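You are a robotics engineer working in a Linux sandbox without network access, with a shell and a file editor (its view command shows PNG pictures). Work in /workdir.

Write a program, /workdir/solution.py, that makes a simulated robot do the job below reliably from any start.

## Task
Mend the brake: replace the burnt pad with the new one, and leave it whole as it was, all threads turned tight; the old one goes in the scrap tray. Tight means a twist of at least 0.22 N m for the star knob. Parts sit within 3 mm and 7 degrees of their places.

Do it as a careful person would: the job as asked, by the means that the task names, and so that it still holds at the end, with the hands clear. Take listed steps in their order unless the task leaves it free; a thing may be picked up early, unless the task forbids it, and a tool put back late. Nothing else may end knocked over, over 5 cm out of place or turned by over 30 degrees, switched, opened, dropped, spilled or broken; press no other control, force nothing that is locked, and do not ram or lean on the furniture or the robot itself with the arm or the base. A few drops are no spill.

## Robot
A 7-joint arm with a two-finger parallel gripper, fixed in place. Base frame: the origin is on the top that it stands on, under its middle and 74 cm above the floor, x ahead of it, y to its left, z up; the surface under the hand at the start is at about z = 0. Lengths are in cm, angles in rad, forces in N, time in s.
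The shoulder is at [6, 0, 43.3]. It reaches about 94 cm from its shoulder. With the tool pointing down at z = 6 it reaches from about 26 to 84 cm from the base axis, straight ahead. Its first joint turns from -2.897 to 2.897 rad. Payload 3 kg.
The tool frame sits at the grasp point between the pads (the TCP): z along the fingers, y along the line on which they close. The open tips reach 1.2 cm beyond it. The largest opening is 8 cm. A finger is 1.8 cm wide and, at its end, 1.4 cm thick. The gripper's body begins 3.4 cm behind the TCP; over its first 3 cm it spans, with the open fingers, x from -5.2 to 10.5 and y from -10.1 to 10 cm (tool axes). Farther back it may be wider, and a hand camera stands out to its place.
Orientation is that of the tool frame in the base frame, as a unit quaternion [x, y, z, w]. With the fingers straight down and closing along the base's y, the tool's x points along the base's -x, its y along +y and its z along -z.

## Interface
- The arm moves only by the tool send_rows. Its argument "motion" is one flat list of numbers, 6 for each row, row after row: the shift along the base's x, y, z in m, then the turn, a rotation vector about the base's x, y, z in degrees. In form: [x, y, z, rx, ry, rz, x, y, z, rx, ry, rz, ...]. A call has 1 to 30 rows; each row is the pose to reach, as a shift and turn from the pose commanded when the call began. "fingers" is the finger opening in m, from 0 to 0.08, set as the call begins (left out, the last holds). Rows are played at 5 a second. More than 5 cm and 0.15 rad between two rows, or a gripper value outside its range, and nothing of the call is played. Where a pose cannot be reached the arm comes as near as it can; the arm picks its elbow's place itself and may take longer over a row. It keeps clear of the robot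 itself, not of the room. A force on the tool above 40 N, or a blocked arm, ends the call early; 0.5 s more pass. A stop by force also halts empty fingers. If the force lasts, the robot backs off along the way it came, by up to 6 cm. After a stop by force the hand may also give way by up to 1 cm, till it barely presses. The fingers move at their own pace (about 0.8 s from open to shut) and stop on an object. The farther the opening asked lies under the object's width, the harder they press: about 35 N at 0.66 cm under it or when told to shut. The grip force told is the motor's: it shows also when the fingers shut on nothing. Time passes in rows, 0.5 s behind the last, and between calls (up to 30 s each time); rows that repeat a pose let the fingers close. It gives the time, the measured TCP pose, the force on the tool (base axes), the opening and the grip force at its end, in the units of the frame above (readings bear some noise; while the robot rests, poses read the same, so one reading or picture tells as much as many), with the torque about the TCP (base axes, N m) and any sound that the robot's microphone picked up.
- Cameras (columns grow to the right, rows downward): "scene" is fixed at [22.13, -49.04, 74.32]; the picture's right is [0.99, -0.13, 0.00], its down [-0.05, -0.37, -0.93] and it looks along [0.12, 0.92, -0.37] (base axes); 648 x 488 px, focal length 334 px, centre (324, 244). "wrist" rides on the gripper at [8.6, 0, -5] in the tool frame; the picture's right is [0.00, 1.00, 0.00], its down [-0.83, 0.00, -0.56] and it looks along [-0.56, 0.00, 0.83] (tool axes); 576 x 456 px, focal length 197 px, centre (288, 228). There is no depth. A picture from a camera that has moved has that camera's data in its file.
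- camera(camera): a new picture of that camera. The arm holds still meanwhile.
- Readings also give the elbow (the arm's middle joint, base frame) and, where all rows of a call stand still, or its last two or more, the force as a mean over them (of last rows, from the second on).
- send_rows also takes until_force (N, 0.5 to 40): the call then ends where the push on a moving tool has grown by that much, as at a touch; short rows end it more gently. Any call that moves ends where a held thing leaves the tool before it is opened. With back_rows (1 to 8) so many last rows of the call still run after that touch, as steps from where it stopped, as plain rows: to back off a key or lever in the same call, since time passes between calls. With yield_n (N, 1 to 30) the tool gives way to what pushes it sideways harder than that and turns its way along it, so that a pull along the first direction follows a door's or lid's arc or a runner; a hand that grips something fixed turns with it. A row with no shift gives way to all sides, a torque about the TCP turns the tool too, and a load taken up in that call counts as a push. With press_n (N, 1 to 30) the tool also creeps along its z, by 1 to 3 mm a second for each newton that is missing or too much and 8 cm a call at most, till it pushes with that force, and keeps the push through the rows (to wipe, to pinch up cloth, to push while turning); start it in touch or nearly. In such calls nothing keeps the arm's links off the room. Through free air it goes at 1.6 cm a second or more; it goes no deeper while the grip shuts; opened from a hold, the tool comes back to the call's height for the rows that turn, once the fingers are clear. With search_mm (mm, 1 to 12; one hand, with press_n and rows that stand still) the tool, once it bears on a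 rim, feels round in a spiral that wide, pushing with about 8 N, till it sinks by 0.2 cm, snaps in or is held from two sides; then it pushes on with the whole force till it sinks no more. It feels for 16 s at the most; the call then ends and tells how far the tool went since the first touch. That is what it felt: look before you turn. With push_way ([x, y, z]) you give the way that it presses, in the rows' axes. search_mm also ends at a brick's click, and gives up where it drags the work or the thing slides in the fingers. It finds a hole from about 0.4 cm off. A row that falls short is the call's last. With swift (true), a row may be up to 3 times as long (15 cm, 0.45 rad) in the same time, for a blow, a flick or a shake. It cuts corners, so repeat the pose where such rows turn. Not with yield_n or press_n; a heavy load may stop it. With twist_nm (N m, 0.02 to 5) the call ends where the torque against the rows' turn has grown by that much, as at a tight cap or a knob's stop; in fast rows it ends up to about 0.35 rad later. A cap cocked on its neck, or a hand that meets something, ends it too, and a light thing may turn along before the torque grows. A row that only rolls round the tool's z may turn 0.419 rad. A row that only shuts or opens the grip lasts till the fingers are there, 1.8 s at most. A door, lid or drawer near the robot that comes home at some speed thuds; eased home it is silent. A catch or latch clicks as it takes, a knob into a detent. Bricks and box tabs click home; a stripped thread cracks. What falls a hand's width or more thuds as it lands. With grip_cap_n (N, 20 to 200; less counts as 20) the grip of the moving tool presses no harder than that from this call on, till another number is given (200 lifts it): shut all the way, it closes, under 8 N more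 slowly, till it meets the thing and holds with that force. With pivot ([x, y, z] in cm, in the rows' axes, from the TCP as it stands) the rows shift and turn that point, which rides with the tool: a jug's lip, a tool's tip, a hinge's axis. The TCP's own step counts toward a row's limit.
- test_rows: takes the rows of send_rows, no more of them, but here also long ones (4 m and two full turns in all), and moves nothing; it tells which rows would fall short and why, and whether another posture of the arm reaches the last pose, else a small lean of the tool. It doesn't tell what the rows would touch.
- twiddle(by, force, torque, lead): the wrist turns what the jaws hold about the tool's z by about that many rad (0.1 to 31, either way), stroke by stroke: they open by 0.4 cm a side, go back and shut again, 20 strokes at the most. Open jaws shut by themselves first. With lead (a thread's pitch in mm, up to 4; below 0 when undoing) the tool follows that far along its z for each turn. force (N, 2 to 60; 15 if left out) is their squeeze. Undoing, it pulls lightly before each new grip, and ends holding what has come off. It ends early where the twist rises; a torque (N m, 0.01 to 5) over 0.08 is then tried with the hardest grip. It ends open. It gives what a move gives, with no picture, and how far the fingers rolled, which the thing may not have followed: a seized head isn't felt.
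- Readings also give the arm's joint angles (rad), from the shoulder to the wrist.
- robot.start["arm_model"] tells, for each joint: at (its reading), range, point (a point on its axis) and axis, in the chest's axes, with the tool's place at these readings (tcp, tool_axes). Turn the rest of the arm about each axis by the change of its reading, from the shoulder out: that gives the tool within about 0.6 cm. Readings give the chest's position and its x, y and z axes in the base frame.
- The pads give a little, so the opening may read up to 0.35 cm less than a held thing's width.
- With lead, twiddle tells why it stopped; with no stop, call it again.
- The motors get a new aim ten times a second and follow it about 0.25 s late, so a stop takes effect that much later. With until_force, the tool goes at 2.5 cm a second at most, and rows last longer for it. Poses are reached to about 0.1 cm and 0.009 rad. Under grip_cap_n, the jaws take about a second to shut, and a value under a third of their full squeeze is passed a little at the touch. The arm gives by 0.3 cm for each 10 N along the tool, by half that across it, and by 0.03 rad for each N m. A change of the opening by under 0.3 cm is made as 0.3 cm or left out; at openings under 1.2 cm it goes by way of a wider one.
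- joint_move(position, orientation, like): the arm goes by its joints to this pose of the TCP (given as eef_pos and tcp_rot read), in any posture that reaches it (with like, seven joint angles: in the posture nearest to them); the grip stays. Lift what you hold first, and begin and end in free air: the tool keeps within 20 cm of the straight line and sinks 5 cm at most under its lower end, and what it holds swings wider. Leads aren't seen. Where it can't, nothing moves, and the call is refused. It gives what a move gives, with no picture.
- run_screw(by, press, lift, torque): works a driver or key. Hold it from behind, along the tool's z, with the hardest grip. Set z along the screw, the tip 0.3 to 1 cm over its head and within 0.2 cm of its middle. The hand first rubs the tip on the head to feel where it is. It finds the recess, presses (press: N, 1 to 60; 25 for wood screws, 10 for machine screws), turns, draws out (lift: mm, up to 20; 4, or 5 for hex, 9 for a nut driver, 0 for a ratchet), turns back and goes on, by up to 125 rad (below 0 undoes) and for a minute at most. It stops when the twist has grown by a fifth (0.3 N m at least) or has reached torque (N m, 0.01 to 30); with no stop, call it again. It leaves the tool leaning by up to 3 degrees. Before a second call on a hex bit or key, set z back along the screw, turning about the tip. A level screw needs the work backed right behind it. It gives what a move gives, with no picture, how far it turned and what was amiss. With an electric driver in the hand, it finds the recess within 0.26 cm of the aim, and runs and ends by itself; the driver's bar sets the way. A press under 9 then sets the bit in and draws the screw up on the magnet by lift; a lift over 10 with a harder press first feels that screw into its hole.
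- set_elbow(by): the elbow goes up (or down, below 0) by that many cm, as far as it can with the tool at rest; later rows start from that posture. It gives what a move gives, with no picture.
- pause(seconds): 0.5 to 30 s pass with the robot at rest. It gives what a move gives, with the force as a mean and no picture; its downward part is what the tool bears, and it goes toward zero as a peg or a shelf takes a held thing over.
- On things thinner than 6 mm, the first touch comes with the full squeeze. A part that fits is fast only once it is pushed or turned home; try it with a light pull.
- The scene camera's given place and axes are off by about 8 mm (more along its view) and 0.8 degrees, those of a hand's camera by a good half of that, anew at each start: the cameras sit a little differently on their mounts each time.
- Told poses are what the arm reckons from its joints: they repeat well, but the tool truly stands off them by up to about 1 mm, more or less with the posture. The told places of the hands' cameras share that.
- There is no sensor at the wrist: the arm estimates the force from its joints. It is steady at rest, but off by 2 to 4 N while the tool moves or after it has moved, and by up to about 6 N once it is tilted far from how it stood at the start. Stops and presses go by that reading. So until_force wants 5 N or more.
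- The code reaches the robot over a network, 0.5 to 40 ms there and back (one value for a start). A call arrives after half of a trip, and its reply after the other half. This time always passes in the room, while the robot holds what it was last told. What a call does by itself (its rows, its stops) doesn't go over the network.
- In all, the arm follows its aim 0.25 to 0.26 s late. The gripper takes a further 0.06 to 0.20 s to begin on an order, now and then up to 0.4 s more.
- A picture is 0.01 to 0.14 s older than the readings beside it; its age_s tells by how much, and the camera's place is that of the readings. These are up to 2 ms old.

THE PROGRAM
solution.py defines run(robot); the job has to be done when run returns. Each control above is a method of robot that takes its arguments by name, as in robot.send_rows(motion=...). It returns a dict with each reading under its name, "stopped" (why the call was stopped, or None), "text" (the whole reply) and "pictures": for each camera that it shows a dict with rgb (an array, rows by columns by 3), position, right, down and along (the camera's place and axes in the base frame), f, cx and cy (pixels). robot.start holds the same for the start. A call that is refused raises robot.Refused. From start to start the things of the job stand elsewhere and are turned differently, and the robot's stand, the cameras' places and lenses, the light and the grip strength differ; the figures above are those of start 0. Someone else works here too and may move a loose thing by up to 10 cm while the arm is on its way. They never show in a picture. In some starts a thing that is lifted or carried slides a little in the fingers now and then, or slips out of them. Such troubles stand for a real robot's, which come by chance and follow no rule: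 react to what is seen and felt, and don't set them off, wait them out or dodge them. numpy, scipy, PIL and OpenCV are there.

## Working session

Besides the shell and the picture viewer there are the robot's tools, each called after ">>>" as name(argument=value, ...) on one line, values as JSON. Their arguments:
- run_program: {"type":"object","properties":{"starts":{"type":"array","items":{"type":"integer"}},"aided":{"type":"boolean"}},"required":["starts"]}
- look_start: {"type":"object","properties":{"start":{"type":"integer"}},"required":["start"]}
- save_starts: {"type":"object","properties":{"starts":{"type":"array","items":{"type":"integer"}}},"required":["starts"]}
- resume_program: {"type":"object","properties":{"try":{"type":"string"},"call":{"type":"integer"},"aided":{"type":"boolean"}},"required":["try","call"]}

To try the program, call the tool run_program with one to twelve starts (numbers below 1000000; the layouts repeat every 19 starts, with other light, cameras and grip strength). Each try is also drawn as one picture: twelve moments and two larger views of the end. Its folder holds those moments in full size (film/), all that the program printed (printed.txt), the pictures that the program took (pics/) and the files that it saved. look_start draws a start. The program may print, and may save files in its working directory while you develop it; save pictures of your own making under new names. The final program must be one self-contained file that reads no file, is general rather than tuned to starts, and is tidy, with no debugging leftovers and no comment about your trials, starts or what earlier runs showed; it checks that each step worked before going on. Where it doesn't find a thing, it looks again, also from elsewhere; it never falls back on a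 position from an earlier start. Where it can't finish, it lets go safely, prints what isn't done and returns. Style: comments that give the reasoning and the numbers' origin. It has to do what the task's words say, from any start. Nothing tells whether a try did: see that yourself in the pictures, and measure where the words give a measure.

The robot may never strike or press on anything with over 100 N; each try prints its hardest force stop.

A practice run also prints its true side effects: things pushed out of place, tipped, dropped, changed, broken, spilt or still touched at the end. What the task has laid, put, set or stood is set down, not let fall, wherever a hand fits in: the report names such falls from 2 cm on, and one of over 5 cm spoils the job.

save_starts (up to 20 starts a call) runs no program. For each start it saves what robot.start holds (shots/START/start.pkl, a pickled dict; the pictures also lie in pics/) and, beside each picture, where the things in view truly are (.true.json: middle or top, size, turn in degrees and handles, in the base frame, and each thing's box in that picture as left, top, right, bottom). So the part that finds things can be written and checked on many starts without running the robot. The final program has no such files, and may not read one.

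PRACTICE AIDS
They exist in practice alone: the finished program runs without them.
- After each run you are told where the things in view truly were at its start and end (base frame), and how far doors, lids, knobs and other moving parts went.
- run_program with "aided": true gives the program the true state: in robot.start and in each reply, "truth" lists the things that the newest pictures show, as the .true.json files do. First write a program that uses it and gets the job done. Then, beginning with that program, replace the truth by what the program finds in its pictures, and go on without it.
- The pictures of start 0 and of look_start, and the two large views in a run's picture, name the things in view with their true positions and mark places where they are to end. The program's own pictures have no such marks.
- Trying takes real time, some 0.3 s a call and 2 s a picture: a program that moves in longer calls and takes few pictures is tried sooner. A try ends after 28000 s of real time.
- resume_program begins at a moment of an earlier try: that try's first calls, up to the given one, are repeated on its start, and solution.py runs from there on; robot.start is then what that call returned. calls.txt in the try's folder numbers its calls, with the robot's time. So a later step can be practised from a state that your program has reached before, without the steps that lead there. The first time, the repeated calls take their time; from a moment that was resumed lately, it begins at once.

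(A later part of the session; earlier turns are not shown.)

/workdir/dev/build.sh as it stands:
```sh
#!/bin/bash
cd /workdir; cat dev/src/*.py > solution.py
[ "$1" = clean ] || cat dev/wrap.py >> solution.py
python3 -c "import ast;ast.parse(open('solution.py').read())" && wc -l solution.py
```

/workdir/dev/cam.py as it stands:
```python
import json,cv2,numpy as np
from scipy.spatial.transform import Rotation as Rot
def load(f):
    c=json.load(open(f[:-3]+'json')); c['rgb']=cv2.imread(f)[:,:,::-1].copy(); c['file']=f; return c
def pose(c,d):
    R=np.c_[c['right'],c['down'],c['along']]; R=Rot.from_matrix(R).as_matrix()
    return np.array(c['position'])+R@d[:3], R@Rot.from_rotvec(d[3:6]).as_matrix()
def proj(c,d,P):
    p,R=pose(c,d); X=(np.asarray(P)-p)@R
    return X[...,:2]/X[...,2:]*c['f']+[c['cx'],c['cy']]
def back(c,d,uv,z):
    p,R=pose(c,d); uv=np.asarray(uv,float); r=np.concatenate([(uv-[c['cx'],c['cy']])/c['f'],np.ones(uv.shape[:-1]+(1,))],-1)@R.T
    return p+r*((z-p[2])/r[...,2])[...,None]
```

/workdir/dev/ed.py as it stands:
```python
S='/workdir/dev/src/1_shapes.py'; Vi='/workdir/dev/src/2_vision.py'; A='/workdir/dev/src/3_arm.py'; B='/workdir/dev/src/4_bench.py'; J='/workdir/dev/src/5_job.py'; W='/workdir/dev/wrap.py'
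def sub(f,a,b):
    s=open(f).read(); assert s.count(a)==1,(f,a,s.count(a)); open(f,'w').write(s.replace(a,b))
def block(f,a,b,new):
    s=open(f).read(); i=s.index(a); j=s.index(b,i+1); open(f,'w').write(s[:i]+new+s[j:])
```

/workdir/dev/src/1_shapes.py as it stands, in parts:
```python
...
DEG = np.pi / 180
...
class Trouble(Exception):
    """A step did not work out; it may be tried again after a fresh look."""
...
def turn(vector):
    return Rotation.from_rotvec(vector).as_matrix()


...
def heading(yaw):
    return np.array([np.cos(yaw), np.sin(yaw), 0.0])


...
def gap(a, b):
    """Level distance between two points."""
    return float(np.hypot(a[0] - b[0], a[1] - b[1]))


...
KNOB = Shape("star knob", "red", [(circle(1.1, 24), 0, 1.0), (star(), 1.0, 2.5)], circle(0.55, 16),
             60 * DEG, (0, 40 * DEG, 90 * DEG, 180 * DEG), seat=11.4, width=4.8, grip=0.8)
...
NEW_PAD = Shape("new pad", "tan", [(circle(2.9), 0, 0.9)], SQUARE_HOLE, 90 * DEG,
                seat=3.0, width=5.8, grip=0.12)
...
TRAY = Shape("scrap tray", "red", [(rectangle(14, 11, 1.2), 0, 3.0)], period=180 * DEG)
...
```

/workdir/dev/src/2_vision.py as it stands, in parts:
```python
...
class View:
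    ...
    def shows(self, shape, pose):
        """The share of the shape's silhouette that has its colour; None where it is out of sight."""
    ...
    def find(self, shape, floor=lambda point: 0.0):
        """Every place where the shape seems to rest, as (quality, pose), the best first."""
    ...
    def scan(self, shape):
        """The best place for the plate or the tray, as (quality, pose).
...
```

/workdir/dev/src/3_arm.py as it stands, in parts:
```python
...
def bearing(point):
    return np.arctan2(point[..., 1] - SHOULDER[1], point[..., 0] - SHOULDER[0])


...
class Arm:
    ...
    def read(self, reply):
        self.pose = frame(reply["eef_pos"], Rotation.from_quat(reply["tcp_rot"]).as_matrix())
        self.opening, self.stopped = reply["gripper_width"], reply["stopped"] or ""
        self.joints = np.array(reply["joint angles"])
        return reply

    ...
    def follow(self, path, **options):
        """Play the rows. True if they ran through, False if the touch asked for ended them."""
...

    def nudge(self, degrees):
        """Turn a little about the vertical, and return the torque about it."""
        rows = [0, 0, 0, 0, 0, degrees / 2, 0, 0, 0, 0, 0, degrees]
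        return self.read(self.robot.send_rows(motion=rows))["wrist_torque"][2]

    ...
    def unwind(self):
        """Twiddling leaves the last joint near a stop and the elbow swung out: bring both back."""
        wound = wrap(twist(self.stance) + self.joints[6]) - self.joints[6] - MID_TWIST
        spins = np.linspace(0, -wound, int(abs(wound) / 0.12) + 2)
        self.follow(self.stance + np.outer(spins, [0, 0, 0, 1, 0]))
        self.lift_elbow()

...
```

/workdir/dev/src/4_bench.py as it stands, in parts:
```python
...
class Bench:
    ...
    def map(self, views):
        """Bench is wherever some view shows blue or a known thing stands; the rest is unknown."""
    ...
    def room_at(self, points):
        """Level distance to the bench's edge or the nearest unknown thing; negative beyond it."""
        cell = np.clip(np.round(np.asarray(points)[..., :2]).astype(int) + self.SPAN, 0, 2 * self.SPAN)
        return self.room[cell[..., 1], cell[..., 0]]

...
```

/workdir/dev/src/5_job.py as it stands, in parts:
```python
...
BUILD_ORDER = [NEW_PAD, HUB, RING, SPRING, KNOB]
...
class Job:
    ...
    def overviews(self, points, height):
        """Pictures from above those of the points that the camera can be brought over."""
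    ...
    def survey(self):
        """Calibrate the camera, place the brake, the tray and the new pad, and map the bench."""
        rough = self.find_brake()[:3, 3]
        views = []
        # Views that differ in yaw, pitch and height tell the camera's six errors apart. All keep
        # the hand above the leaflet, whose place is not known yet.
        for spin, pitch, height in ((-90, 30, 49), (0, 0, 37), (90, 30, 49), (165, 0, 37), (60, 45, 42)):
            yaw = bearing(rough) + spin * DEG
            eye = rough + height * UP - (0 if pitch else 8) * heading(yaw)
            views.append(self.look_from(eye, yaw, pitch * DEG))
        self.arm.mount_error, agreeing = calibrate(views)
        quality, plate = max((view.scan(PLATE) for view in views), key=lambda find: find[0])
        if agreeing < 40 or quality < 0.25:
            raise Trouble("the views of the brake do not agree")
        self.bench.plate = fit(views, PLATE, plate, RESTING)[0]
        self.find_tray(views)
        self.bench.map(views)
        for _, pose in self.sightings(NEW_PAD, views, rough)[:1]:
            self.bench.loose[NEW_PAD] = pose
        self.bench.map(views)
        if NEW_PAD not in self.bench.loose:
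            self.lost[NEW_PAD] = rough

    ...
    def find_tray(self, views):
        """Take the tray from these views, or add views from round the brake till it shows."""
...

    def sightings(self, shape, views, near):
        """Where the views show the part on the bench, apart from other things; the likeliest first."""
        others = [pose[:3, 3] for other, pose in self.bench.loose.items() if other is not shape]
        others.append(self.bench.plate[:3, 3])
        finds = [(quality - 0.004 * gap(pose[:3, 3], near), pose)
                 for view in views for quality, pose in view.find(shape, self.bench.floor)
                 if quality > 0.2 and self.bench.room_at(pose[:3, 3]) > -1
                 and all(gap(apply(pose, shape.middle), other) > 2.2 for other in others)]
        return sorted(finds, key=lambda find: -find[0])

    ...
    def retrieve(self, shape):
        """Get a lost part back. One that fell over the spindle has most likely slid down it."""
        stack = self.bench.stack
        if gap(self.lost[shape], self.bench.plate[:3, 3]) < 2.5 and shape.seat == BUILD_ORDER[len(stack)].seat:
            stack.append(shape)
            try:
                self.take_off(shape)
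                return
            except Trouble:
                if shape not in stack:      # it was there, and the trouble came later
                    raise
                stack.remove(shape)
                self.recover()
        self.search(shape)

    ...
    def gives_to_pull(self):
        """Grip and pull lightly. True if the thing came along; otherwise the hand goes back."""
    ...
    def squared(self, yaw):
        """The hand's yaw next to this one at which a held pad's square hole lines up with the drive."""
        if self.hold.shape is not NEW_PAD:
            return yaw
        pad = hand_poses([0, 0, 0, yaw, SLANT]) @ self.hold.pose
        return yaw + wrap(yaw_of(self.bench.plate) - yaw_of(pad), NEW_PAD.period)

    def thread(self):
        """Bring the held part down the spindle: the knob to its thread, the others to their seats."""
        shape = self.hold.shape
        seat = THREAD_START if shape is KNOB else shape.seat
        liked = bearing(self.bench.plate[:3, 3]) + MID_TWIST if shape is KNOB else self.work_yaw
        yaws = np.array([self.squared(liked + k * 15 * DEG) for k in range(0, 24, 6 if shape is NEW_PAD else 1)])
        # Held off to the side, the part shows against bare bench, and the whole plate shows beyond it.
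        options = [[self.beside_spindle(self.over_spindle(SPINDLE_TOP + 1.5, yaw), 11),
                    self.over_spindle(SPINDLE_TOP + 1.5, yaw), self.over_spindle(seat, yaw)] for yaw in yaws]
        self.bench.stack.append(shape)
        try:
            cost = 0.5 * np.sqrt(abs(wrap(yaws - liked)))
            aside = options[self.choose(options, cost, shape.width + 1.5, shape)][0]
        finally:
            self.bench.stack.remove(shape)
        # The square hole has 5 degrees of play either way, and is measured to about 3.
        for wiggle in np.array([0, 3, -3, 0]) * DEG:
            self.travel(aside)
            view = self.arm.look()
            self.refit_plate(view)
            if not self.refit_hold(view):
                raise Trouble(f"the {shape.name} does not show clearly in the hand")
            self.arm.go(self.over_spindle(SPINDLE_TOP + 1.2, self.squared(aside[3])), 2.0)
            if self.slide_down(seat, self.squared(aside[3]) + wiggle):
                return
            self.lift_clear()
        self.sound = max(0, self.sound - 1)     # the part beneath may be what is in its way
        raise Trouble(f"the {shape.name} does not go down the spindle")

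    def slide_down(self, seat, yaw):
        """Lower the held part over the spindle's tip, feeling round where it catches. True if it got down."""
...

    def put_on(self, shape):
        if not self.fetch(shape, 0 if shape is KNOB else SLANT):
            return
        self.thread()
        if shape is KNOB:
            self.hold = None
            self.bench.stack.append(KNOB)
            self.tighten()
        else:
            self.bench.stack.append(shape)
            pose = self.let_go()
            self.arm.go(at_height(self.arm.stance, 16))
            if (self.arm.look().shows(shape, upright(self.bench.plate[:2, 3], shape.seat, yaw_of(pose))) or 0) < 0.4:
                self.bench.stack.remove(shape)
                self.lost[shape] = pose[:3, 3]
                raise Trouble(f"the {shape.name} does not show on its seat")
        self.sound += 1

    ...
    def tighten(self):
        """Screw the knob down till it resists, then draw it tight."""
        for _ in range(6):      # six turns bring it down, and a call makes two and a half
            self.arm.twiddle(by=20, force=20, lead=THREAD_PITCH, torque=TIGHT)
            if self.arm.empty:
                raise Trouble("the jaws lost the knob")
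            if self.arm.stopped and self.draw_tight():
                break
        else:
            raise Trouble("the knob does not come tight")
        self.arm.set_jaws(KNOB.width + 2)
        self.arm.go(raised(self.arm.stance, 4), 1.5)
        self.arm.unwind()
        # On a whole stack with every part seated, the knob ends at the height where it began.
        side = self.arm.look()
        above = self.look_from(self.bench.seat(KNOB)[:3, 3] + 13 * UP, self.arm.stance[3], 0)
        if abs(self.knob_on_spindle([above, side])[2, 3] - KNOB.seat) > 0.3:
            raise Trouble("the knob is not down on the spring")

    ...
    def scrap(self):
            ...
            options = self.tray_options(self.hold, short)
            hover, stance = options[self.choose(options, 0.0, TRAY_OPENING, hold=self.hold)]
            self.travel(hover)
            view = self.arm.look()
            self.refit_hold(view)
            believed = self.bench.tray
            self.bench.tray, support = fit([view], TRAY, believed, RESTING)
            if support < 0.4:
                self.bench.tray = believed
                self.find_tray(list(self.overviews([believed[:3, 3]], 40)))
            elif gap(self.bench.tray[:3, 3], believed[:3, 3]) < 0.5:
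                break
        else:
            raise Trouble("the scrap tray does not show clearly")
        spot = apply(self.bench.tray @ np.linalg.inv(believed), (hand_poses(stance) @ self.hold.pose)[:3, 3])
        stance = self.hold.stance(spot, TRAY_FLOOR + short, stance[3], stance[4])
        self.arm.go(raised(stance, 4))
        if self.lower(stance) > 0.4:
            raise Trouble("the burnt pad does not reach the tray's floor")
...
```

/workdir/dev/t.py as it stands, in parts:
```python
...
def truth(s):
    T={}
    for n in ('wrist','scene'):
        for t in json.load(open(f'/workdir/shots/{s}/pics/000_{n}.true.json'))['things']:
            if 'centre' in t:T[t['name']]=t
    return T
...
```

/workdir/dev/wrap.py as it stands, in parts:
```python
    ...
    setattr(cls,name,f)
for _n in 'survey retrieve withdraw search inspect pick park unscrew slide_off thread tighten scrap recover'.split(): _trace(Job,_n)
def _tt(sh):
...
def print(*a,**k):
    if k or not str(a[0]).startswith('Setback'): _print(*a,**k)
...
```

```bash
cd /workdir; python3 --version; cat > /tmp/e.py <<'E'
exec(open('/workdir/dev/ed.py').read())
block(J,'''        self.find_tray(views)
        self.bench.map(views)
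        for _, pose in self.sightings(NEW_PAD''','''    def sightings(self''','''        self.bench.tray = self.look_for(TRAY, views)
        self.bench.loose[NEW_PAD] = self.look_for(NEW_PAD, views)
        self.bench.map(views)

    def around(self, point, distance):
        return [point + distance * heading(bearing(point) + k * 90 * DEG) for k in (1, 3, 2, 0)]

    def look_for(self, shape, views):
        """The pose of the tray or the new pad. Views from round the brake are added till it shows."""
        brake = self.bench.plate[:3, 3]
        more = self.overviews(self.around(brake, 25), 48)
        while True:
            if shape is TRAY:   # it scores 0.25 when half hidden; nothing else passes 0.1
                finds = [find for find in (view.scan(TRAY) for view in views) if find[0] > 0.2]
            else:
                self.bench.map(views)
                finds = self.sightings(shape, views, brake)
            if finds:
                return max(finds, key=lambda find: find[0])[1]
            view = next(more, None)
            if view is None:
                raise Trouble(f"the {shape.name} was not found")
            views.append(view)

''')
sub(J,"self.bench.room_at(pose[:3, 3]) > -1\n","self.bench.room_at(pose[:3, 3]) > -shape.radius - 1\n")
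sub(J,'''                self.bench.tray = believed
                self.find_tray(list(self.overviews([believed[:3, 3]], 40)))
''','''                self.bench.tray = believed
                self.bench.tray = self.look_for(TRAY, list(self.overviews([believed[:3, 3]], 40)))
''')
sub(J,'''        stack = self.bench.stack
        if gap(self.lost[shape], self.bench.plate[:3, 3]) < 2.5 and shape.seat == BUILD_ORDER[len(stack)].seat:
''','''        stack, level = self.bench.stack, [part.seat for part in BUILD_ORDER].index(shape.seat)
        if gap(self.lost[shape], self.bench.plate[:3, 3]) < 2.5 and level == len(stack):
''')
sub(J,'''        yaws = np.array([self.squared(liked + k * 15 * DEG) for k in range(0, 24, 6 if shape is NEW_PAD else 1)])
''','''        # The pad fits four ways; the knob must leave the last joint room for its first turn.
        turns = {NEW_PAD: range(0, 360, 90), KNOB: range(-60, 121, 15)}.get(shape, range(0, 360, 15))
        yaws = np.array([self.squared(liked + degrees * DEG) for degrees in turns])
''')
sub(J,'''            if self.slide_down(seat, self.squared(aside[3]) + wiggle):
                return
''','''            if self.slide_down(seat, self.squared(aside[3]) + wiggle):
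                if shape is not KNOB or self.start_thread():
                    return
''')
sub(J,'''    def put_on(self, shape):
''','''    def start_thread(self):
        """Press the knob on and give it a quarter turn. True if the thread then holds it.

        Only then may the jaws open: a knob that merely sits on the spindle's tip would topple.
        The thread takes within about 30 degrees.
        """
        self.arm.roll(-100 * DEG, press_n=8, push_way=[0, 0, -1])
        return not self.gives_to_pull()

    def put_on(self, shape):
''')
sub(J,'''            if self.arm.empty:
                raise Trouble("the jaws lost the knob")
''','''            if self.arm.empty:
                self.bench.stack.remove(KNOB)
                self.lost[KNOB] = self.bench.plate[:3, 3]
                raise Trouble("the jaws lost the knob")
''')
sub(A,'''        spins = np.linspace(0, -wound, int(abs(wound) / 0.12) + 2)
        self.follow(self.stance + np.outer(spins, [0, 0, 0, 1, 0]))
''','''        self.roll(-wound)
''')
sub(A,'''    def nudge(self, degrees):
''','''    def roll(self, angle, **options):
        """Turn the hand about the vertical, on the spot."""
        yaws = np.linspace(0, angle, int(abs(angle) / 0.12) + 2)
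        self.follow(self.stance + np.outer(yaws, [0, 0, 0, 1, 0]), **options)

    def nudge(self, degrees):
''')
sub(W,"'survey retrieve","'survey start_thread retrieve")
E
python3 /tmp/e.py; dev/build.sh; grep -n "find_tray" dev/src/*
```

```text
Python 3.13.15
1698 solution.py
```

>>> run_program(starts=[22,36,20,21,23,24,27,28,29,30,32,37], aided=true)

```text
start 22: the program ran to its end; ended at 1010 s after 419 calls; force stops 0; side effects: none; picture: runs/037_start22/film.png
truly, at the start (base frame, cm): new pad middle [27.9, 44.3, 0.5], turned 109.0 degrees; brake hub middle [10.5, 50.0, 5.6], turned -90.0 degrees; star knob middle [10.5, 50.0, 12.6], turned -90.0 degrees; scrap tray top [15.0, 23.0, 0.3], turned 90.0 degrees; trial roll middle [54.0, -5.0, 4.9], turned -60.0 degrees
truly, at the end (base frame, cm): brake hub middle [10.5, 50.0, 5.6], turned -90.0 degrees; yellow spring middle [10.5, 49.9, 9.8], turned -73.0 degrees; star knob middle [10.5, 50.0, 12.6], turned -143.0 degrees; burnt pad middle [14.8, 26.0, 0.9], turned -142.0 degrees; scrap tray top [14.9, 23.2, 0.3], turned 90.0 degrees; leaflet middle [29.8, 85.1, 13.3], turned -91.0 degrees; scrap tray middle [14.9, 23.2, 1.5], turned -90.0 degrees
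The brake is mended.

start 36: the program ran to its end; ended at 854 s after 324 calls; force stops 0; side effects: none; picture: runs/037_start36/film.png
truly, at the start (base frame, cm): new pad middle [68.9, 33.1, 0.5], turned -164.0 degrees; brake hub middle [39.2, 24.4, 5.6], turned -135.0 degrees; brass thrust ring middle [39.2, 24.4, 7.7], turned -135.0 degrees; yellow spring middle [39.2, 24.4, 9.8], turned -135.0 degrees; star knob middle [39.2, 24.4, 12.6], turned -135.0 degrees; burnt pad middle [39.2, 24.4, 3.4], turned -135.0 degrees; scrap tray top [23.3, 2.1, 0.3], turned 45.0 degrees; leaflet middle [83.1, 14.7, 13.3], turned -126.0 degrees
truly, at the end (base frame, cm): new pad middle [39.2, 24.4, 3.4], turned 134.0 degrees; brake hub middle [39.3, 24.4, 5.6], turned -135.0 degrees; brass thrust ring middle [39.2, 24.4, 7.7], turned -134.0 degrees; yellow spring middle [39.2, 24.4, 9.8], turned -136.0 degrees; star knob middle [39.2, 24.4, 12.6], turned 167.0 degrees; burnt pad middle [24.3, 2.1, 0.9], turned 89.0 degrees; scrap tray top [23.4, 2.2, 0.3], turned 45.0 degrees; scrap tray middle [23.4, 2.2, 1.5], turned -135.0 degrees
The brake is mended.

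start 20: the program ran to its end; ended at 932 s after 385 calls; force stops 0; side effects: none; picture: runs/037_start20/film.png
truly, at the start (base frame, cm): new pad middle [33.8, 62.2, 0.5], turned 151.0 degrees; brake hub middle [20.5, 45.0, 5.6], turned -90.0 degrees; yellow spring middle [20.5, 45.0, 9.8], turned -90.0 degrees; star knob middle [20.5, 45.0, 12.6], turned -90.0 degrees; scrap tray top [25.0, 18.0, 0.3], turned 90.0 degrees; scrap tray middle [25.0, 18.0, 1.5], turned -90.0 degrees
truly, at the end (base frame, cm): brake hub middle [20.5, 45.0, 5.6], turned -93.0 degrees; yellow spring middle [20.6, 45.1, 9.8], turned -90.0 degrees; star knob middle [20.5, 45.0, 12.6], turned -99.0 degrees; burnt pad middle [25.6, 18.1, 0.9], turned -171.0 degrees; scrap tray top [25.0, 18.0, 0.3], turned 90.0 degrees; scrap tray middle [25.0, 18.0, 1.5], turned -90.0 degrees; leaflet middle [52.4, 72.5, 13.3], turned -94.0 degrees
The brake is mended.

start 21: the program ran to its end; ended at 875 s after 336 calls; force stops 0; side effects: none; picture: runs/037_start21/film.png
truly, at the start (base frame, cm): new pad middle [18.9, 65.8, 0.5], turned -72.0 degrees; brake hub middle [20.5, 50.0, 5.6], turned -90.0 degrees; star knob middle [20.5, 50.0, 12.6], turned -90.0 degrees; burnt pad middle [20.5, 50.0, 3.4], turned -90.0 degrees; scrap tray top [25.0, 23.0, 0.3], turned 90.0 degrees; scrap tray middle [25.0, 23.0, 1.5], turned -90.0 degrees
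truly, at the end (base frame, cm): brake hub middle [20.5, 50.0, 5.6], turned -90.0 degrees; star knob middle [20.5, 50.0, 12.6], turned 88.0 degrees; burnt pad middle [24.9, 23.2, 0.9], turned 115.0 degrees; scrap tray top [25.0, 23.0, 0.3], turned 90.0 degrees; scrap tray middle [25.0, 23.0, 1.5], turned -90.0 degrees; leaflet middle [54.3, 75.9, 13.3], turned -98.0 degrees
The brake is mended.

start 23: the program ran to its end; ended at 926 s after 360 calls; force stops 0; side effects: none; picture: runs/037_start23/film.png
truly, at the start (base frame, cm): new pad middle [24.0, 73.7, 0.5], turned -172.0 degrees; brake hub middle [20.5, 55.0, 5.6], turned -90.0 degrees; brass thrust ring middle [20.5, 55.0, 7.7], turned -90.0 degrees; yellow spring middle [20.5, 55.0, 9.8], turned -90.0 degrees; star knob middle [20.5, 55.0, 12.6], turned -90.0 degrees; burnt pad middle [20.5, 55.0, 3.4], turned -90.0 degrees; scrap tray top [25.0, 28.0, 0.3], turned 90.0 degrees; scrap tray middle [25.0, 28.0, 1.5], turned -90.0 degrees
truly, at the end (base frame, cm): brake hub middle [20.5, 55.0, 5.6], turned -74.0 degrees; star knob middle [20.5, 55.0, 12.6], turned -151.0 degrees; burnt pad middle [25.2, 28.1, 0.9], turned 149.0 degrees; scrap tray top [25.0, 28.0, 0.3], turned 90.0 degrees; scrap tray middle [25.0, 28.0, 1.5], turned -90.0 degrees; leaflet middle [50.5, 83.8, 13.3], turned -79.0 degrees
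The brake is mended.

start 24: the program ran to its end; ended at 911 s after 387 calls; force stops 0; side effects: none; picture: runs/037_start24/film.png
truly, at the start (base frame, cm): new pad middle [22.9, 65.1, 0.5], turned 147.0 degrees; brake hub middle [20.5, 50.0, 5.6], turned -90.0 degrees; brass thrust ring middle [20.5, 50.0, 7.7], turned -90.0 degrees; star knob middle [20.5, 50.0, 12.6], turned -90.0 degrees; scrap tray top [25.0, 23.0, 0.3], turned 90.0 degrees; trial roll middle [64.0, -5.0, 4.9], turned -60.0 degrees; scrap tray middle [25.0, 23.0, 1.5], turned -90.0 degrees
truly, at the end (base frame, cm): brake hub middle [20.5, 50.0, 5.6], turned -91.0 degrees; brass thrust ring middle [20.5, 50.0, 7.7], turned -91.0 degrees; star knob middle [20.5, 50.0, 12.6], turned 91.0 degrees; burnt pad middle [24.8, 23.0, 0.9], turned 115.0 degrees; scrap tray top [25.0, 23.0, 0.3], turned 90.0 degrees; leaflet middle [54.2, 68.5, 13.3], turned -75.0 degrees; scrap tray middle [25.0, 23.0, 1.5], turned -90.0 degrees
The brake is mended.

start 27: the program ran to its end; ended at 914 s after 342 calls; force stops 0; side effects: none; picture: runs/037_start27/film.png
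truly, at the start (base frame, cm): new pad middle [15.6, 68.4, 0.5], turned -23.0 degrees; brake hub middle [20.5, 55.0, 5.6], turned -90.0 degrees; brass thrust ring middle [20.5, 55.0, 7.7], turned -90.0 degrees; yellow spring middle [20.5, 55.0, 9.8], turned -90.0 degrees; star knob middle [20.5, 55.0, 12.6], turned -90.0 degrees; burnt pad middle [20.5, 55.0, 3.4], turned -90.0 degrees; scrap tray top [25.0, 28.0, 0.3], turned 90.0 degrees
truly, at the end (base frame, cm): brake hub middle [20.5, 55.0, 5.6], turned 44.0 degrees; star knob middle [20.5, 55.0, 12.6], turned -152.0 degrees; burnt pad middle [24.9, 28.1, 0.9], turned 155.0 degrees; scrap tray top [25.0, 28.0, 0.3], turned 90.0 degrees; leaflet middle [44.6, 78.2, 13.3], turned -91.0 degrees; scrap tray middle [25.0, 28.0, 1.5], turned -90.0 degrees
The brake is mended.

start 28: the program ran to its end; ended at 916 s after 335 calls; force stops 0; side effects: none; picture: runs/037_start28/film.png
truly, at the start (base frame, cm): new pad middle [4.0, 70.1, 0.5], turned -57.0 degrees; brake hub middle [20.5, 55.0, 5.6], turned -90.0 degrees; brass thrust ring middle [20.5, 55.0, 7.7], turned -90.0 degrees; yellow spring middle [20.5, 55.0, 9.8], turned -90.0 degrees; star knob middle [20.5, 55.0, 12.6], turned -90.0 degrees; burnt pad middle [20.5, 55.0, 3.4], turned -90.0 degrees; scrap tray top [25.0, 28.0, 0.3], turned 90.0 degrees; scrap tray middle [25.0, 28.0, 1.5], turned -90.0 degrees
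truly, at the end (base frame, cm): brake hub middle [20.5, 55.0, 5.6], turned -90.0 degrees; yellow spring middle [20.4, 55.0, 9.8], turned -91.0 degrees; star knob middle [20.5, 55.0, 12.6], turned -152.0 degrees; burnt pad middle [25.0, 28.1, 0.9], turned -117.0 degrees; scrap tray top [25.0, 28.0, 0.3], turned 90.0 degrees; leaflet middle [54.8, 69.7, 13.3], turned -88.0 degrees; scrap tray middle [25.0, 28.0, 1.5], turned -90.0 degrees
The brake is mended.

start 29: the program ran to its end; ended at 873 s after 340 calls; force stops 0; side effects: none; picture: runs/037_start29/film.png
truly, at the start (base frame, cm): new pad middle [18.5, 71.7, 0.5], turned 33.0 degrees; brake hub middle [20.5, 50.0, 5.6], turned -90.0 degrees; brass thrust ring middle [20.5, 50.0, 7.7], turned -90.0 degrees; yellow spring middle [20.5, 50.0, 9.8], turned -90.0 degrees; star knob middle [20.5, 50.0, 12.6], turned -90.0 degrees; burnt pad middle [20.5, 50.0, 3.4], turned -90.0 degrees; scrap tray top [25.0, 23.0, 0.3], turned 90.0 degrees
truly, at the end (base frame, cm): new pad middle [20.5, 50.1, 3.4], turned 90.0 degrees; brake hub middle [20.4, 50.0, 5.6], turned 44.0 degrees; brass thrust ring middle [20.5, 50.0, 7.7], turned -91.0 degrees; yellow spring middle [20.5, 50.1, 9.8], turned -70.0 degrees; star knob middle [20.5, 50.0, 12.6], turned 86.0 degrees; burnt pad middle [24.7, 23.2, 0.9], turned 86.0 degrees; scrap tray top [25.0, 23.0, 0.3], turned 90.0 degrees; leaflet middle [51.4, 65.9, 13.3], turned -81.0 degrees; scrap tray middle [25.0, 23.0, 1.5], turned -90.0 degrees
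The brake is mended.

start 30: the program ran to its end; ended at 906 s after 333 calls; force stops 0; side effects: none; picture: runs/037_start30/film.png
truly, at the start (base frame, cm): new pad middle [66.9, -4.5, 0.5], turned -175.0 degrees; brake hub middle [45.0, -10.5, 5.6], turned -180.0 degrees; brass thrust ring middle [45.0, -10.5, 7.7], turned -180.0 degrees; yellow spring middle [45.0, -10.5, 9.8], turned -180.0 degrees; star knob middle [45.0, -10.5, 12.6], turned -180.0 degrees; burnt pad middle [45.0, -10.5, 3.4], turned -180.0 degrees; scrap tray top [18.0, -15.0, 0.3], turned 0.0 degrees; leaflet middle [63.2, -33.8, 13.3], turned 168.0 degrees; scrap tray middle [18.0, -15.0, 1.5], turned -180.0 degrees
truly, at the end (base frame, cm): new pad middle [45.0, -10.5, 3.4], turned -179.0 degrees; brake hub middle [45.0, -10.5, 5.6], turned -180.0 degrees; brass thrust ring middle [45.0, -10.5, 7.7], turned -165.0 degrees; yellow spring middle [45.1, -10.5, 9.8], turned 180.0 degrees; star knob middle [45.0, -10.5, 12.6], turned -152.0 degrees; burnt pad middle [18.0, -16.4, 0.9], turned 55.0 degrees; scrap tray top [18.0, -15.0, 0.3], turned 0.0 degrees; leaflet middle [63.2, -33.8, 13.3], turned 168.0 degrees; scrap tray middle [18.0, -15.0, 1.5], turned 180.0 degrees
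The brake is mended.

start 32: the program ran to its end; ended at 891 s after 342 calls; force stops 0; side effects: none; picture: runs/037_start32/film.png
truly, at the start (base frame, cm): new pad middle [54.1, -9.8, 0.5], turned -31.0 degrees; brake hub middle [55.0, -20.5, 5.6], turned -180.0 degrees; brass thrust ring middle [55.0, -20.5, 7.7], turned -180.0 degrees; yellow spring middle [55.0, -20.5, 9.8], turned -180.0 degrees; star knob middle [55.0, -20.5, 12.6], turned -180.0 degrees; burnt pad middle [55.0, -20.5, 3.4], turned -180.0 degrees; scrap tray top [28.0, -25.0, 0.3], turned 0.0 degrees; scrap tray middle [28.0, -25.0, 1.5], turned 180.0 degrees
truly, at the end (base frame, cm): new pad middle [55.0, -20.4, 3.4], turned 0.0 degrees; brake hub middle [55.0, -20.5, 5.6], turned -180.0 degrees; brass thrust ring middle [55.0, -20.5, 7.7], turned 180.0 degrees; yellow spring middle [55.1, -20.5, 9.8], turned -180.0 degrees; star knob middle [55.0, -20.5, 12.6], turned -9.0 degrees; burnt pad middle [28.1, -25.0, 0.9], turned -17.0 degrees; scrap tray top [28.0, -25.0, 0.3], turned 0.0 degrees; leaflet middle [80.7, -50.5, 13.3], turned 163.0 degrees; scrap tray middle [28.0, -25.0, 1.5], turned -180.0 degrees
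The brake is mended.

start 37: the program ran to its end; ended at 33 s after 26 calls; force stops 0; side effects: none; picture: runs/037_start37/film.png
truly, at the start (base frame, cm): new pad middle [27.2, 73.1, 0.5], turned -112.0 degrees; brake hub middle [15.5, 55.0, 5.6], turned -90.0 degrees; brass thrust ring middle [15.5, 55.0, 7.7], turned -90.0 degrees; yellow spring middle [15.5, 55.0, 9.8], turned -90.0 degrees; star knob middle [15.5, 55.0, 12.6], turned -90.0 degrees; burnt pad middle [15.5, 55.0, 3.4], turned -90.0 degrees; scrap tray top [20.0, 28.0, 0.3], turned 90.0 degrees
truly, at the end (base frame, cm): new pad middle [27.2, 73.1, 0.5], turned -112.0 degrees; brake hub middle [15.5, 55.0, 5.6], turned -90.0 degrees; brass thrust ring middle [15.5, 55.0, 7.7], turned -90.0 degrees; yellow spring middle [15.5, 55.0, 9.8], turned -90.0 degrees; star knob middle [15.5, 55.0, 12.6], turned -90.0 degrees; burnt pad middle [15.5, 55.0, 3.4], turned -90.0 degrees; scrap tray top [20.0, 28.0, 0.3], turned 90.0 degrees
Not done: the burnt pad is still on the brake
```

```bash
cd /workdir; cat runs/037_start37/log.txt | cut -c1-220; grep TROUBLE runs/037_*/log.txt | grep -v start37 | cut -c1-170; grep -h -A3 start_thread runs/037_*/log.txt | cut -c1-130 | grep -v -e '^--' | head -60
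```

```text
survey
   #3 send_rows t5 [-12.31, 41.14, 41.57] F [-0.4, 0.0, 0.0] w 8.0 0.1  stopped in row 1: the arm was blocked (arm near the robot's body); the 
TROUBLE stopped in row 1: the arm was blocked (arm near the robot's body); the commanded pose is now the measured one (last support 0.00)
recover
   #4 pause t7 [-12.31, 41.14, 41.57] F [-0.3, 0.2, 0.3] w 8.0 0.0   
   #5 send_rows t8 [-12.31, 41.14, 41.57] F [-0.4, 0.0, 0.0] w 8.0 0.0   
survey
   #8 send_rows t11 [-12.31, 41.15, 41.57] F [0.1, -0.7, 0.0] w 8.0 0.1  stopped in row 2: the arm was blocked (arm near the robot's body); the 
TROUBLE stopped in row 2: the arm was blocked (arm near the robot's body); the commanded pose is now the measured one (last support 0.00)
recover
   #9 pause t13 [-12.31, 41.15, 41.56] F [0.0, -0.6, -0.1] w 8.0 0.1   
   #10 send_rows t14 [-12.31, 41.15, 41.56] F [0.1, -0.6, 0.1] w 8.0 0.1   
survey
   #13 send_rows t17 [-12.26, 41.08, 41.63] F [-0.4, -0.2, 0.8] w 8.0 0.1  stopped in row 3: the arm was blocked (arm near the robot's body); the 
TROUBLE stopped in row 3: the arm was blocked (arm near the robot's body); the commanded pose is now the measured one (last support 0.00)
recover
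   #14 pause t19 [-12.26, 41.08, 41.64] F [-0.4, 0.0, 0.8] w 8.0 0.1   
   #15 send_rows t20 [-12.26, 41.07, 41.64] F [-0.6, 0.0, 0.9] w 8.0 0.0   
survey
   #18 send_rows t24 [-11.71, 39.96, 42.19] F [-0.7, 1.1, 0.7] w 8.0 0.2  stopped in row 6: the arm was blocked (arm near the robot's body); the 
TROUBLE stopped in row 6: the arm was blocked (arm near the robot's body); the commanded pose is now the measured one (last support 0.00)
recover
   #19 pause t26 [-11.73, 39.96, 42.2] F [-0.7, 1.1, 0.8] w 8.0 0.1   
   #20 send_rows t27 [-11.73, 39.96, 42.2] F [-0.5, 1.0, 0.8] w 8.0 0.0   
   #21 send_rows t28 [-11.73, 39.96, 42.2] F [-0.8, 1.2, 0.6] w 8.0 0.0  stopped in row 2: the arm was blocked (arm near the robot's body); the 
TROUBLE stopped in row 2: the arm was blocked (arm near the robot's body); the commanded pose is now the measured one (last support 0.00)
survey
   #22 send_rows t28 [-11.73, 39.96, 42.2] F [-0.6, 0.9, 0.7] w 8.0 0.0  stopped in row 2: the arm was blocked (arm near the robot's body); the 
TROUBLE stopped in row 2: the arm was blocked (arm near the robot's body); the commanded pose is now the measured one (last support 0.00)
recover
   #23 pause t30 [-11.73, 39.96, 42.2] F [-0.6, 1.0, 0.6] w 8.0 0.1   
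   #24 send_rows t32 [-11.73, 39.96, 42.2] F [-0.5, 0.9, 0.9] w 8.0 0.0   
   #25 send_rows t32 [-11.73, 39.96, 42.2] F [-0.7, 0.9, 0.5] w 8.0 0.0  stopped in row 2: the arm was blocked (arm near the robot's body); the 
TROUBLE stopped in row 2: the arm was blocked (arm near the robot's body); the commanded pose is now the measured one (last support 0.00)
withdraw
   #26 send_rows t33 [-11.73, 39.96, 42.2] F [-0.5, 0.8, 0.6] w 8.0 0.0  stopped in row 2: the arm was blocked (arm near the robot's body); the 
TROUBLE stopped in row 2: the arm was blocked (arm near the robot's body); the commanded pose is now the measured one (last support 0.00)
END cpu 0
runs/037_start20/log.txt:TROUBLE the hand met something on its way to the new pad (last support 0.91)
runs/037_start20/log.txt:TROUBLE stopped in row 5: the held thing left the tool; the commanded pose is now the measured one (last support 0.55)
runs/037_start22/log.txt:TROUBLE stopped in row 6: the held thing left the tool; the commanded pose is now the measured one (last support 0.59)
runs/037_start22/log.txt:TROUBLE stopped in row 7: the held thing left the tool; the commanded pose is now the measured one (last support 0.89)
runs/037_start22/log.txt:TROUBLE stopped in row 6: the held thing left the tool; the commanded pose is now the measured one (last support 0.74)
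runs/037_start23/log.txt:TROUBLE the star knob is not where it was (last support 0.00)
runs/037_start24/log.txt:TROUBLE stopped in row 13: the held thing left the tool; the commanded pose is now the measured one (last support 0.95)
runs/037_start24/log.txt:TROUBLE stopped in row 7: the held thing left the tool; the commanded pose is now the measured one (last support 0.86)
runs/037_start32/log.txt:TROUBLE the star knob is not where it was (last support 0.00)
start_thread
   #361 send_rows t743 [20.52, 45.02, 14.31] F [-3.5, -0.7, 7.1] w 4.7 34.1   
   #362 send_rows t745 [20.52, 45.02, 14.31] F [-3.3, -0.8, 7.1] w 4.7 33.8   [ 1.23  0.39  0.03  2.46 -0.03  0.3   0.98]
   #363 send_rows t747 [20.52, 45.02, 14.32] F [0.2, 2.4, -1.1] w 4.7 34.1  stopped in row 8: the force on the tool changed by as 
start_thread
   #313 send_rows t684 [20.67, 50.04, 14.25] F [1.0, -6.4, 7.4] w 4.68 36.7   
   #314 send_rows t685 [20.67, 50.04, 14.25] F [1.1, -6.4, 7.4] w 4.68 37.4   [ 1.33  0.47 -0.04  2.3   0.05  0.37  0.92]
   #315 send_rows t688 [20.67, 50.04, 14.25] F [2.2, -4.8, 1.7] w 4.68 36.7  stopped in row 8: the force on the tool changed by as
start_thread
   #395 send_rows t821 [10.47, 49.99, 14.27] F [-0.8, 5.2, 4.7] w 4.73 28.0   
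   #396 send_rows t822 [10.47, 49.99, 14.27] F [-0.7, 7.5, 4.5] w 4.73 27.6   [ 1.5   0.44 -0.02  2.37  0.    0.33  0.96]
   #397 send_rows t824 [10.47, 49.99, 14.27] F [-0.4, 5.7, -0.3] w 4.73 27.6  stopped in row 4: the force on the tool changed by a
start_thread
   #332 send_rows t733 [20.41, 54.97, 14.25] F [-4.2, 0.5, 7.6] w 4.72 33.3   
   #333 send_rows t734 [20.41, 54.97, 14.25] F [-4.2, 0.4, 7.6] w 4.72 33.7   [ 1.34  0.56 -0.02  2.13  0.04  0.45  0.93]
   #334 send_rows t736 [20.41, 54.97, 14.25] F [-3.2, 0.4, 1.8] w 4.72 33.3  stopped in row 8: the force on the tool changed by as
start_thread
   #363 send_rows t723 [20.55, 50.06, 14.31] F [0.2, -0.6, 8.5] w 4.73 23.6   
   #364 send_rows t724 [20.55, 50.06, 14.31] F [0.0, -0.4, 8.2] w 4.73 23.8   [ 1.3   0.47 -0.01  2.3   0.01  0.37  0.95]
   #365 send_rows t726 [20.55, 50.06, 14.32] F [-0.3, 0.5, 1.7] w 4.73 23.9  stopped in row 7: the force on the tool changed by as
start_thread
   #319 send_rows t726 [20.46, 54.92, 14.27] F [-3.7, -1.8, 8.3] w 4.7 33.1   
   #320 send_rows t727 [20.46, 54.92, 14.27] F [-3.7, -2.0, 8.2] w 4.7 33.0   [ 1.43  0.56 -0.11  2.12  0.13  0.47  0.86]
   #321 send_rows t729 [20.46, 54.92, 14.27] F [0.0, 1.3, 0.5] w 4.7 33.2  stopped in row 7: the force on the tool changed by as m
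start_thread
   #310 send_rows t721 [20.48, 55.03, 14.29] F [2.4, -5.7, 8.0] w 4.72 33.9   
   #311 send_rows t722 [20.48, 55.03, 14.29] F [2.3, -5.6, 7.9] w 4.72 33.8   [ 1.44  0.56 -0.12  2.12  0.13  0.47  0.87]
   #312 send_rows t724 [20.48, 55.03, 14.29] F [-0.1, -2.0, 0.5] w 4.72 33.4  stopped in row 7: the force on the tool changed by a
start_thread
   #317 send_rows t685 [20.6, 50.06, 14.28] F [-3.3, -6.0, 4.5] w 4.72 26.9   
   #318 send_rows t687 [20.6, 50.06, 14.28] F [-3.2, -6.0, 4.5] w 4.72 26.9   [ 1.27  0.47  0.01  2.3  -0.01  0.37  0.97]
   #319 send_rows t689 [20.6, 50.06, 14.28] F [-2.6, -6.2, 0.4] w 4.72 26.7  stopped in row 6: the force on the tool changed by as
start_thread
   #311 send_rows t722 [44.98, -10.47, 14.31] F [-2.5, 2.9, 9.9] w 4.69 33.1   
   #312 send_rows t724 [44.98, -10.47, 14.31] F [-2.6, 2.9, 9.6] w 4.69 32.7   [-0.24  0.28 -0.02  2.68  0.02  0.18  0.42]
   #313 send_rows t726 [44.98, -10.47, 14.31] F [-0.4, 1.8, 0.3] w 4.69 33.3  stopped in row 7: the force on the tool changed by a
start_thread
   #320 send_rows t703 [55.04, -20.54, 14.29] F [-1.8, 3.0, 8.9] w 4.72 29.9   
   #321 send_rows t704 [55.04, -20.54, 14.29] F [-1.8, 3.2, 8.9] w 4.72 29.6   [-0.45  0.49  0.05  2.26 -0.05  0.39  0.99]
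   #322 send_rows t706 [55.04, -20.54, 14.29] F [0.5, 1.8, 1.3] w 4.72 29.8  stopped in row 7: the force on the tool changed by as
start_thread
   #302 send_rows t667 [39.19, 24.42, 14.26] F [2.1, 2.1, 9.0] w 4.71 31.7   
   #303 send_rows t668 [39.19, 24.42, 14.26] F [2.2, 2.3, 9.3] w 4.71 31.9   [ 0.85  0.3  -0.16  2.65  0.24  0.19  0.77]
   #304 send_rows t670 [39.19, 24.42, 14.26] F [5.9, 1.3, -0.8] w 4.71 31.9  stopped in row 5: the force on the tool changed by as
```

View /workdir/runs/037_start37/film.png

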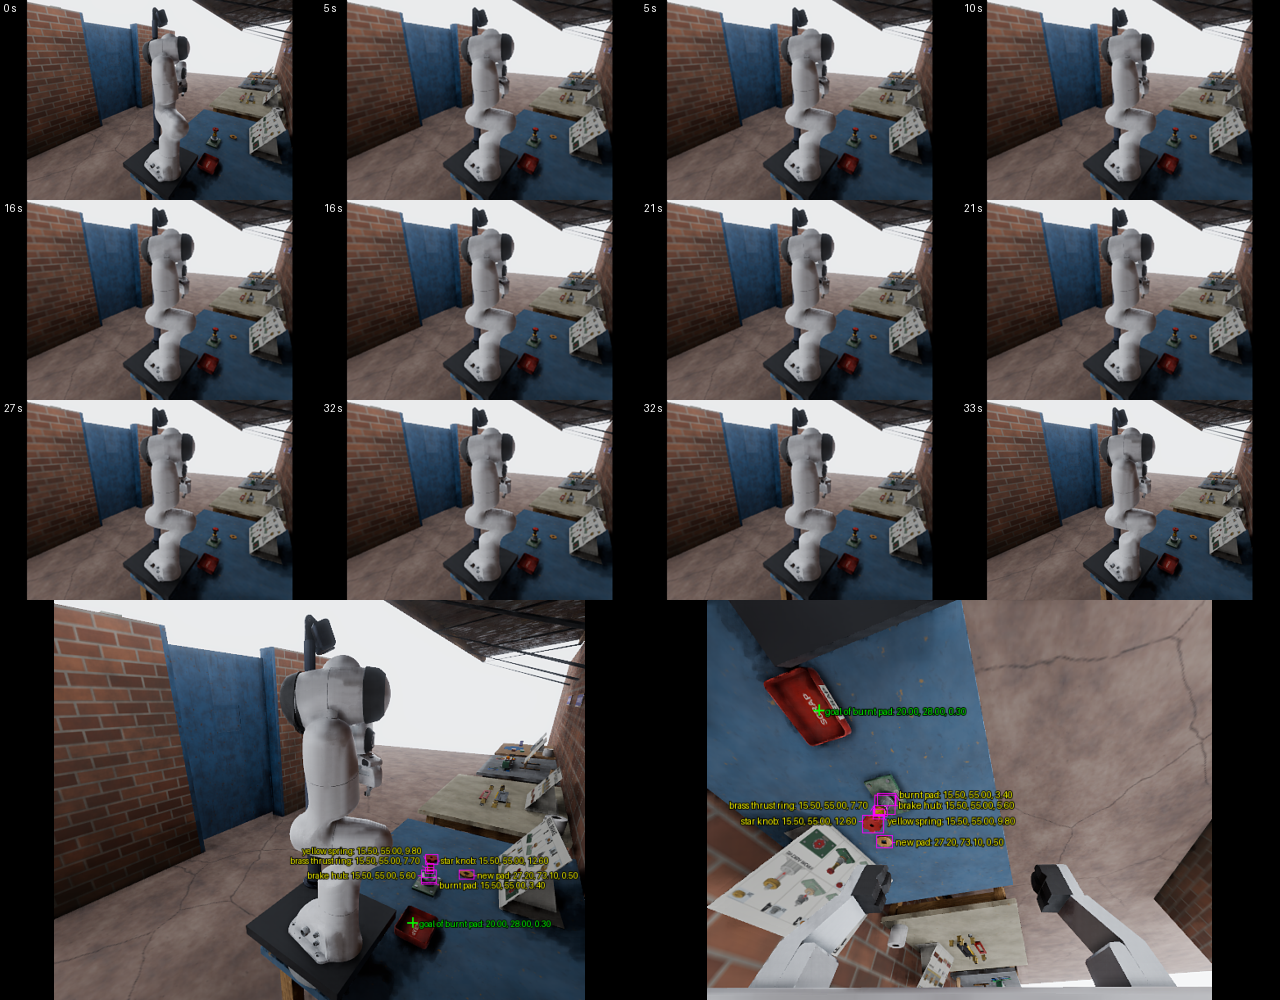

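```bash
cd /workdir; cat > dev/t22.py <<'E'
exec(open('/workdir/dev/t.py').read())
for s in range(38):
    try: st=pickle.load(open(f'/workdir/shots/{s}/start.pkl','rb'))
    except Exception as e: continue
    T=truth(s); b=T.get('star knob',T.get('brake hub',{})).get('centre')
    p=np.array(st['eef_pos']); print(s,p,'bear %.0f r %.0f'%(bearing(p)/DEG,gap(p,SHOULDER)),np.array(st['joint angles']),'brake',b, '%.0f'%(bearing(np.array(b))/DEG) if b else '')
print(st.keys())
E
python3 dev/t22.py; grep -l "robot's body" runs/*/log.txt; grep -h "robot's body" runs/0[23]*/log.txt | grep -v "send_rows\|TROUBLE" | cut -c1-200 | head
```

```text
0 [41.98 24.32 34.95] bear 34 r 43 [ 0.56 -0.23  0.03  2.55  0.01  0.82  0.59] brake [15.5, 55.0, 12.6] 80
1 [25.91 32.72 42.2 ] bear 59 r 38 [ 1.01 -0.5   0.02  2.6   0.01  1.04  1.02] brake [20.5, 45.0, 12.6] 72
2 [14.02 54.02 34.39] bear 82 r 55 [ 1.42  0.1   0.01  2.18 -0.    0.86  1.42] brake [20.5, 50.0, 12.6] 74
3 [33.77 29.39 39.  ] bear 47 r 40 [ 0.8  -0.39  0.02  2.59  0.01  0.94  0.81] brake [10.5, 50.0, 12.6] 85
4 [-13.38  46.61  38.52] bear 113 r 50 [ 1.   -0.13  0.94  2.28  0.13  0.94  1.87] brake [20.5, 55.0, 12.6] 75
5 [39.48 36.3  40.57] bear 47 r 49 [ 0.77 -0.13  0.06  2.29  0.01  0.98  0.82] brake [20.5, 50.0, 12.6] 74
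6 [ 29.23 -41.57  33.65] bear -61 r 48 [-1.06 -0.08 -0.01  2.43 -0.    0.79 -1.06] brake [31.5, -39.2, 12.6] -57
7 [47.14  0.4  32.66] bear 1 r 41 [ 0.01 -0.25  0.    2.64  0.    0.75  0.01] brake [46.3, 24.4, 12.6] 31
8 [-8.04 41.52 41.78] bear 109 r 44 [ 1.38 -0.36  0.49  2.44  0.19  1.03  1.74] brake [20.5, 55.0, 12.6] 75
9 [-10.88  47.35  41.86] bear 110 r 50 [ 0.83 -0.24  1.03  2.24  0.24  1.04  1.73] brake [20.5, 55.0, 12.6] 75
10 [20.5  37.59 39.03] bear 69 r 40 [ 1.18 -0.39  0.03  2.59  0.01  0.94  1.19] brake [20.5, 50.0, 12.6] 74
11 [46.08 -1.94 39.7 ] bear -3 r 40 [-0.03 -0.41 -0.02  2.59 -0.01  0.96 -0.04] brake [45.0, -10.5, 12.6] -15
12 [-3.01 42.16 37.8 ] bear 102 r 43 [ 1.04 -0.38  0.73  2.52  0.31  0.94  1.54] brake [10.5, 50.0, 12.6] 85
13 [ 42.44 -23.56  36.01] bear -33 r 43 [ 0.21 -0.34 -0.78  2.53 -0.31  0.88 -0.35] brake [55.0, -20.5, 12.6] -23
14 [48.03  6.83 32.7 ] bear 9 r 43 [ 0.12 -0.21  0.04  2.6   0.01  0.75  0.15] brake [55.0, 15.5, 12.6] 18
15 [ 4.49 48.52 41.97] bear 92 r 49 [ 1.07 -0.2   0.51  2.29  0.11  1.02  1.51] brake [10.5, 55.0, 12.6] 85
16 [16.2  37.79 40.24] bear 75 r 39 [ 1.28 -0.45  0.03  2.61  0.02  0.98  1.29] brake [15.5, 55.0, 12.6] 80
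17 [27.72 39.61 37.9 ] bear 61 r 45 [ 1.04 -0.22  0.03  2.46  0.01  0.9   1.06] brake [39.2, 24.4, 12.6] 36
18 [-0.63 38.21 40.44] bear 100 r 39 [ 1.1  -0.56  0.61  2.6   0.36  1.04  1.45] brake [15.5, 55.0, 12.6] 80
19 [ 8.63 37.17 32.91] bear 86 r 37 [ 1.28 -0.39  0.23  2.76  0.12  0.77  1.41] brake [15.5, 55.0, 12.6] 80
20 [48.71 25.8  35.09] bear 31 r 50 [ 0.54 -0.04  0.    2.34  0.    0.84  0.55] brake [20.5, 45.0, 12.6] 72
21 [41.98 24.35 41.92] bear 34 r 43 [ 0.57 -0.33  0.02  2.45  0.01  1.01  0.59] brake [20.5, 50.0, 12.6] 74
22 [45.03 21.42 38.38] bear 29 r 45 [ 0.47 -0.25  0.03  2.47  0.01  0.92  0.49] brake [10.5, 50.0, 12.6] 85
23 [14.22 48.93 37.38] bear 80 r 50 [ 1.33 -0.08  0.07  2.33  0.01  0.9   1.4 ] brake [20.5, 55.0, 12.6] 75
24 [49.77 18.66 36.34] bear 23 r 48 [ 0.36 -0.13  0.04  2.4   0.01  0.86  0.4 ] brake [20.5, 50.0, 12.6] 74
25 [ 10.48 -44.32  40.8 ] bear -84 r 45 [-1.47 -0.28 -0.    2.44  0.    0.98 -1.47] brake [31.5, -39.2, 12.6] -57
26 [ 47.1  -11.72  34.95] bear -16 r 43 [ 0.06 -0.26 -0.34  2.57 -0.12  0.82 -0.19] brake [46.3, 24.4, 12.6] 31
27 [-5.4  42.9  39.49] bear 105 r 44 [ 1.1  -0.35  0.7   2.45  0.27  0.98  1.62] brake [20.5, 55.0, 12.6] 75
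28 [21.53 38.95 34.91] bear 68 r 42 [ 1.17 -0.27  0.02  2.6   0.01  0.81  1.18] brake [20.5, 55.0, 12.6] 75
29 [-12.09  43.14  36.73] bear 113 r 47 [ 1.5  -0.17  0.47  2.42  0.1   0.87  1.89] brake [20.5, 50.0, 12.6] 74
30 [ 29.01 -41.    35.5 ] bear -61 r 47 [-1.04 -0.13 -0.01  2.43 -0.    0.84 -1.06] brake [45.0, -10.5, 12.6] -15
31 [28.9  33.31 36.18] bear 55 r 40 [ 0.93 -0.34  0.04  2.63  0.02  0.86  0.95] brake [10.5, 50.0, 12.6] 85
32 [41.31 -9.97 40.19] bear -16 r 37 [-0.27 -0.53 -0.01  2.67 -0.01  1.   -0.27] brake [55.0, -20.5, 12.6] -23
33 [34.7  27.78 34.55] bear 44 r 40 [ 0.76 -0.33  0.01  2.66  0.01  0.81  0.77] brake [55.0, 15.5, 12.6] 18
34 [30.61 29.   34.35] bear 50 r 38 [ 0.82 -0.38  0.05  2.72  0.03  0.81  0.85] brake [10.5, 55.0, 12.6] 85
35 [-3.15 37.46 32.86] bear 104 r 39 [ 1.16 -0.42  0.68  2.71  0.36  0.8   1.54] brake [15.5, 55.0, 12.6] 80
36 [53.84 -4.46 35.99] bear -5 r 48 [ 0.27 -0.12 -0.36  2.39 -0.05  0.86 -0.05] brake [39.2, 24.4, 12.6] 36
37 [-14.6   46.24  38.88] bear 114 r 51 [ 1.   -0.13  0.97  2.27  0.13  0.95  1.89] brake [15.5, 55.0, 12.6] 80
dict_keys(['stopped', 'text', 'time', 'eef_pos', 'tcp_rot', 'contact_force', 'wrist_torque', 'gripper_width', 'gripper_force', 'joint angles', 'elbow', 'chest position', 'chest axes', 'pictures', 'arm_model'])
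runs/023_start11/log.txt
runs/026_start11/log.txt
runs/026_start2/log.txt
runs/028_start1/log.txt
runs/028_start15/log.txt
runs/034_start34/log.txt
runs/037_start27/log.txt
runs/037_start28/log.txt
runs/037_start37/log.txt
   #153 test row 6 (row 6: the arm would meet the robot's body; short by 2.0 cm and 0.0 rad; another posture of the arm reaches the last pose)
   #154 test row 6 (row 6: the arm would meet the robot's body; short by 2.0 cm and 0.0 rad; another posture of the arm reaches the last pose)
   #155 test row 6 (row 6: the arm would meet the robot's body; short by 3.4 cm and 0.0 rad; another posture of the arm reaches the last pose)
   #156 test row 6 (row 6: the arm would meet the robot's body; short by 2.0 cm and 0.0 rad; another posture of the arm reaches the last pose)
   #157 test row 5, 19, 20, 21, 22, 23, 24, 25, 26 (row 5: the arm would meet the robot's body; short by 1.9 cm and 0.0 rad; another posture of the arm reaches the
   #158 test row 6 (row 6: the arm would meet the robot's body; short by 2.0 cm and 0.0 rad; another posture of the arm reaches the last pose)
   #159 test row 6 (row 6: the arm would meet the robot's body; short by 1.4 cm and 0.0 rad; another posture of the arm reaches the last pose)
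   #160 test row 6 (row 6: the arm would meet the robot's body; short by 2.0 cm and 0.0 rad; another posture of the arm reaches the last pose)
   #161 test row 6 (row 6: the arm would meet the robot's body; short by 2.0 cm and 0.0 rad; another posture of the arm reaches the last pose)
   #162 test row 6 (row 6: the arm would meet the robot's body; short by 2.0 cm and 0.0 rad; another posture of the arm reaches the last pose)
```

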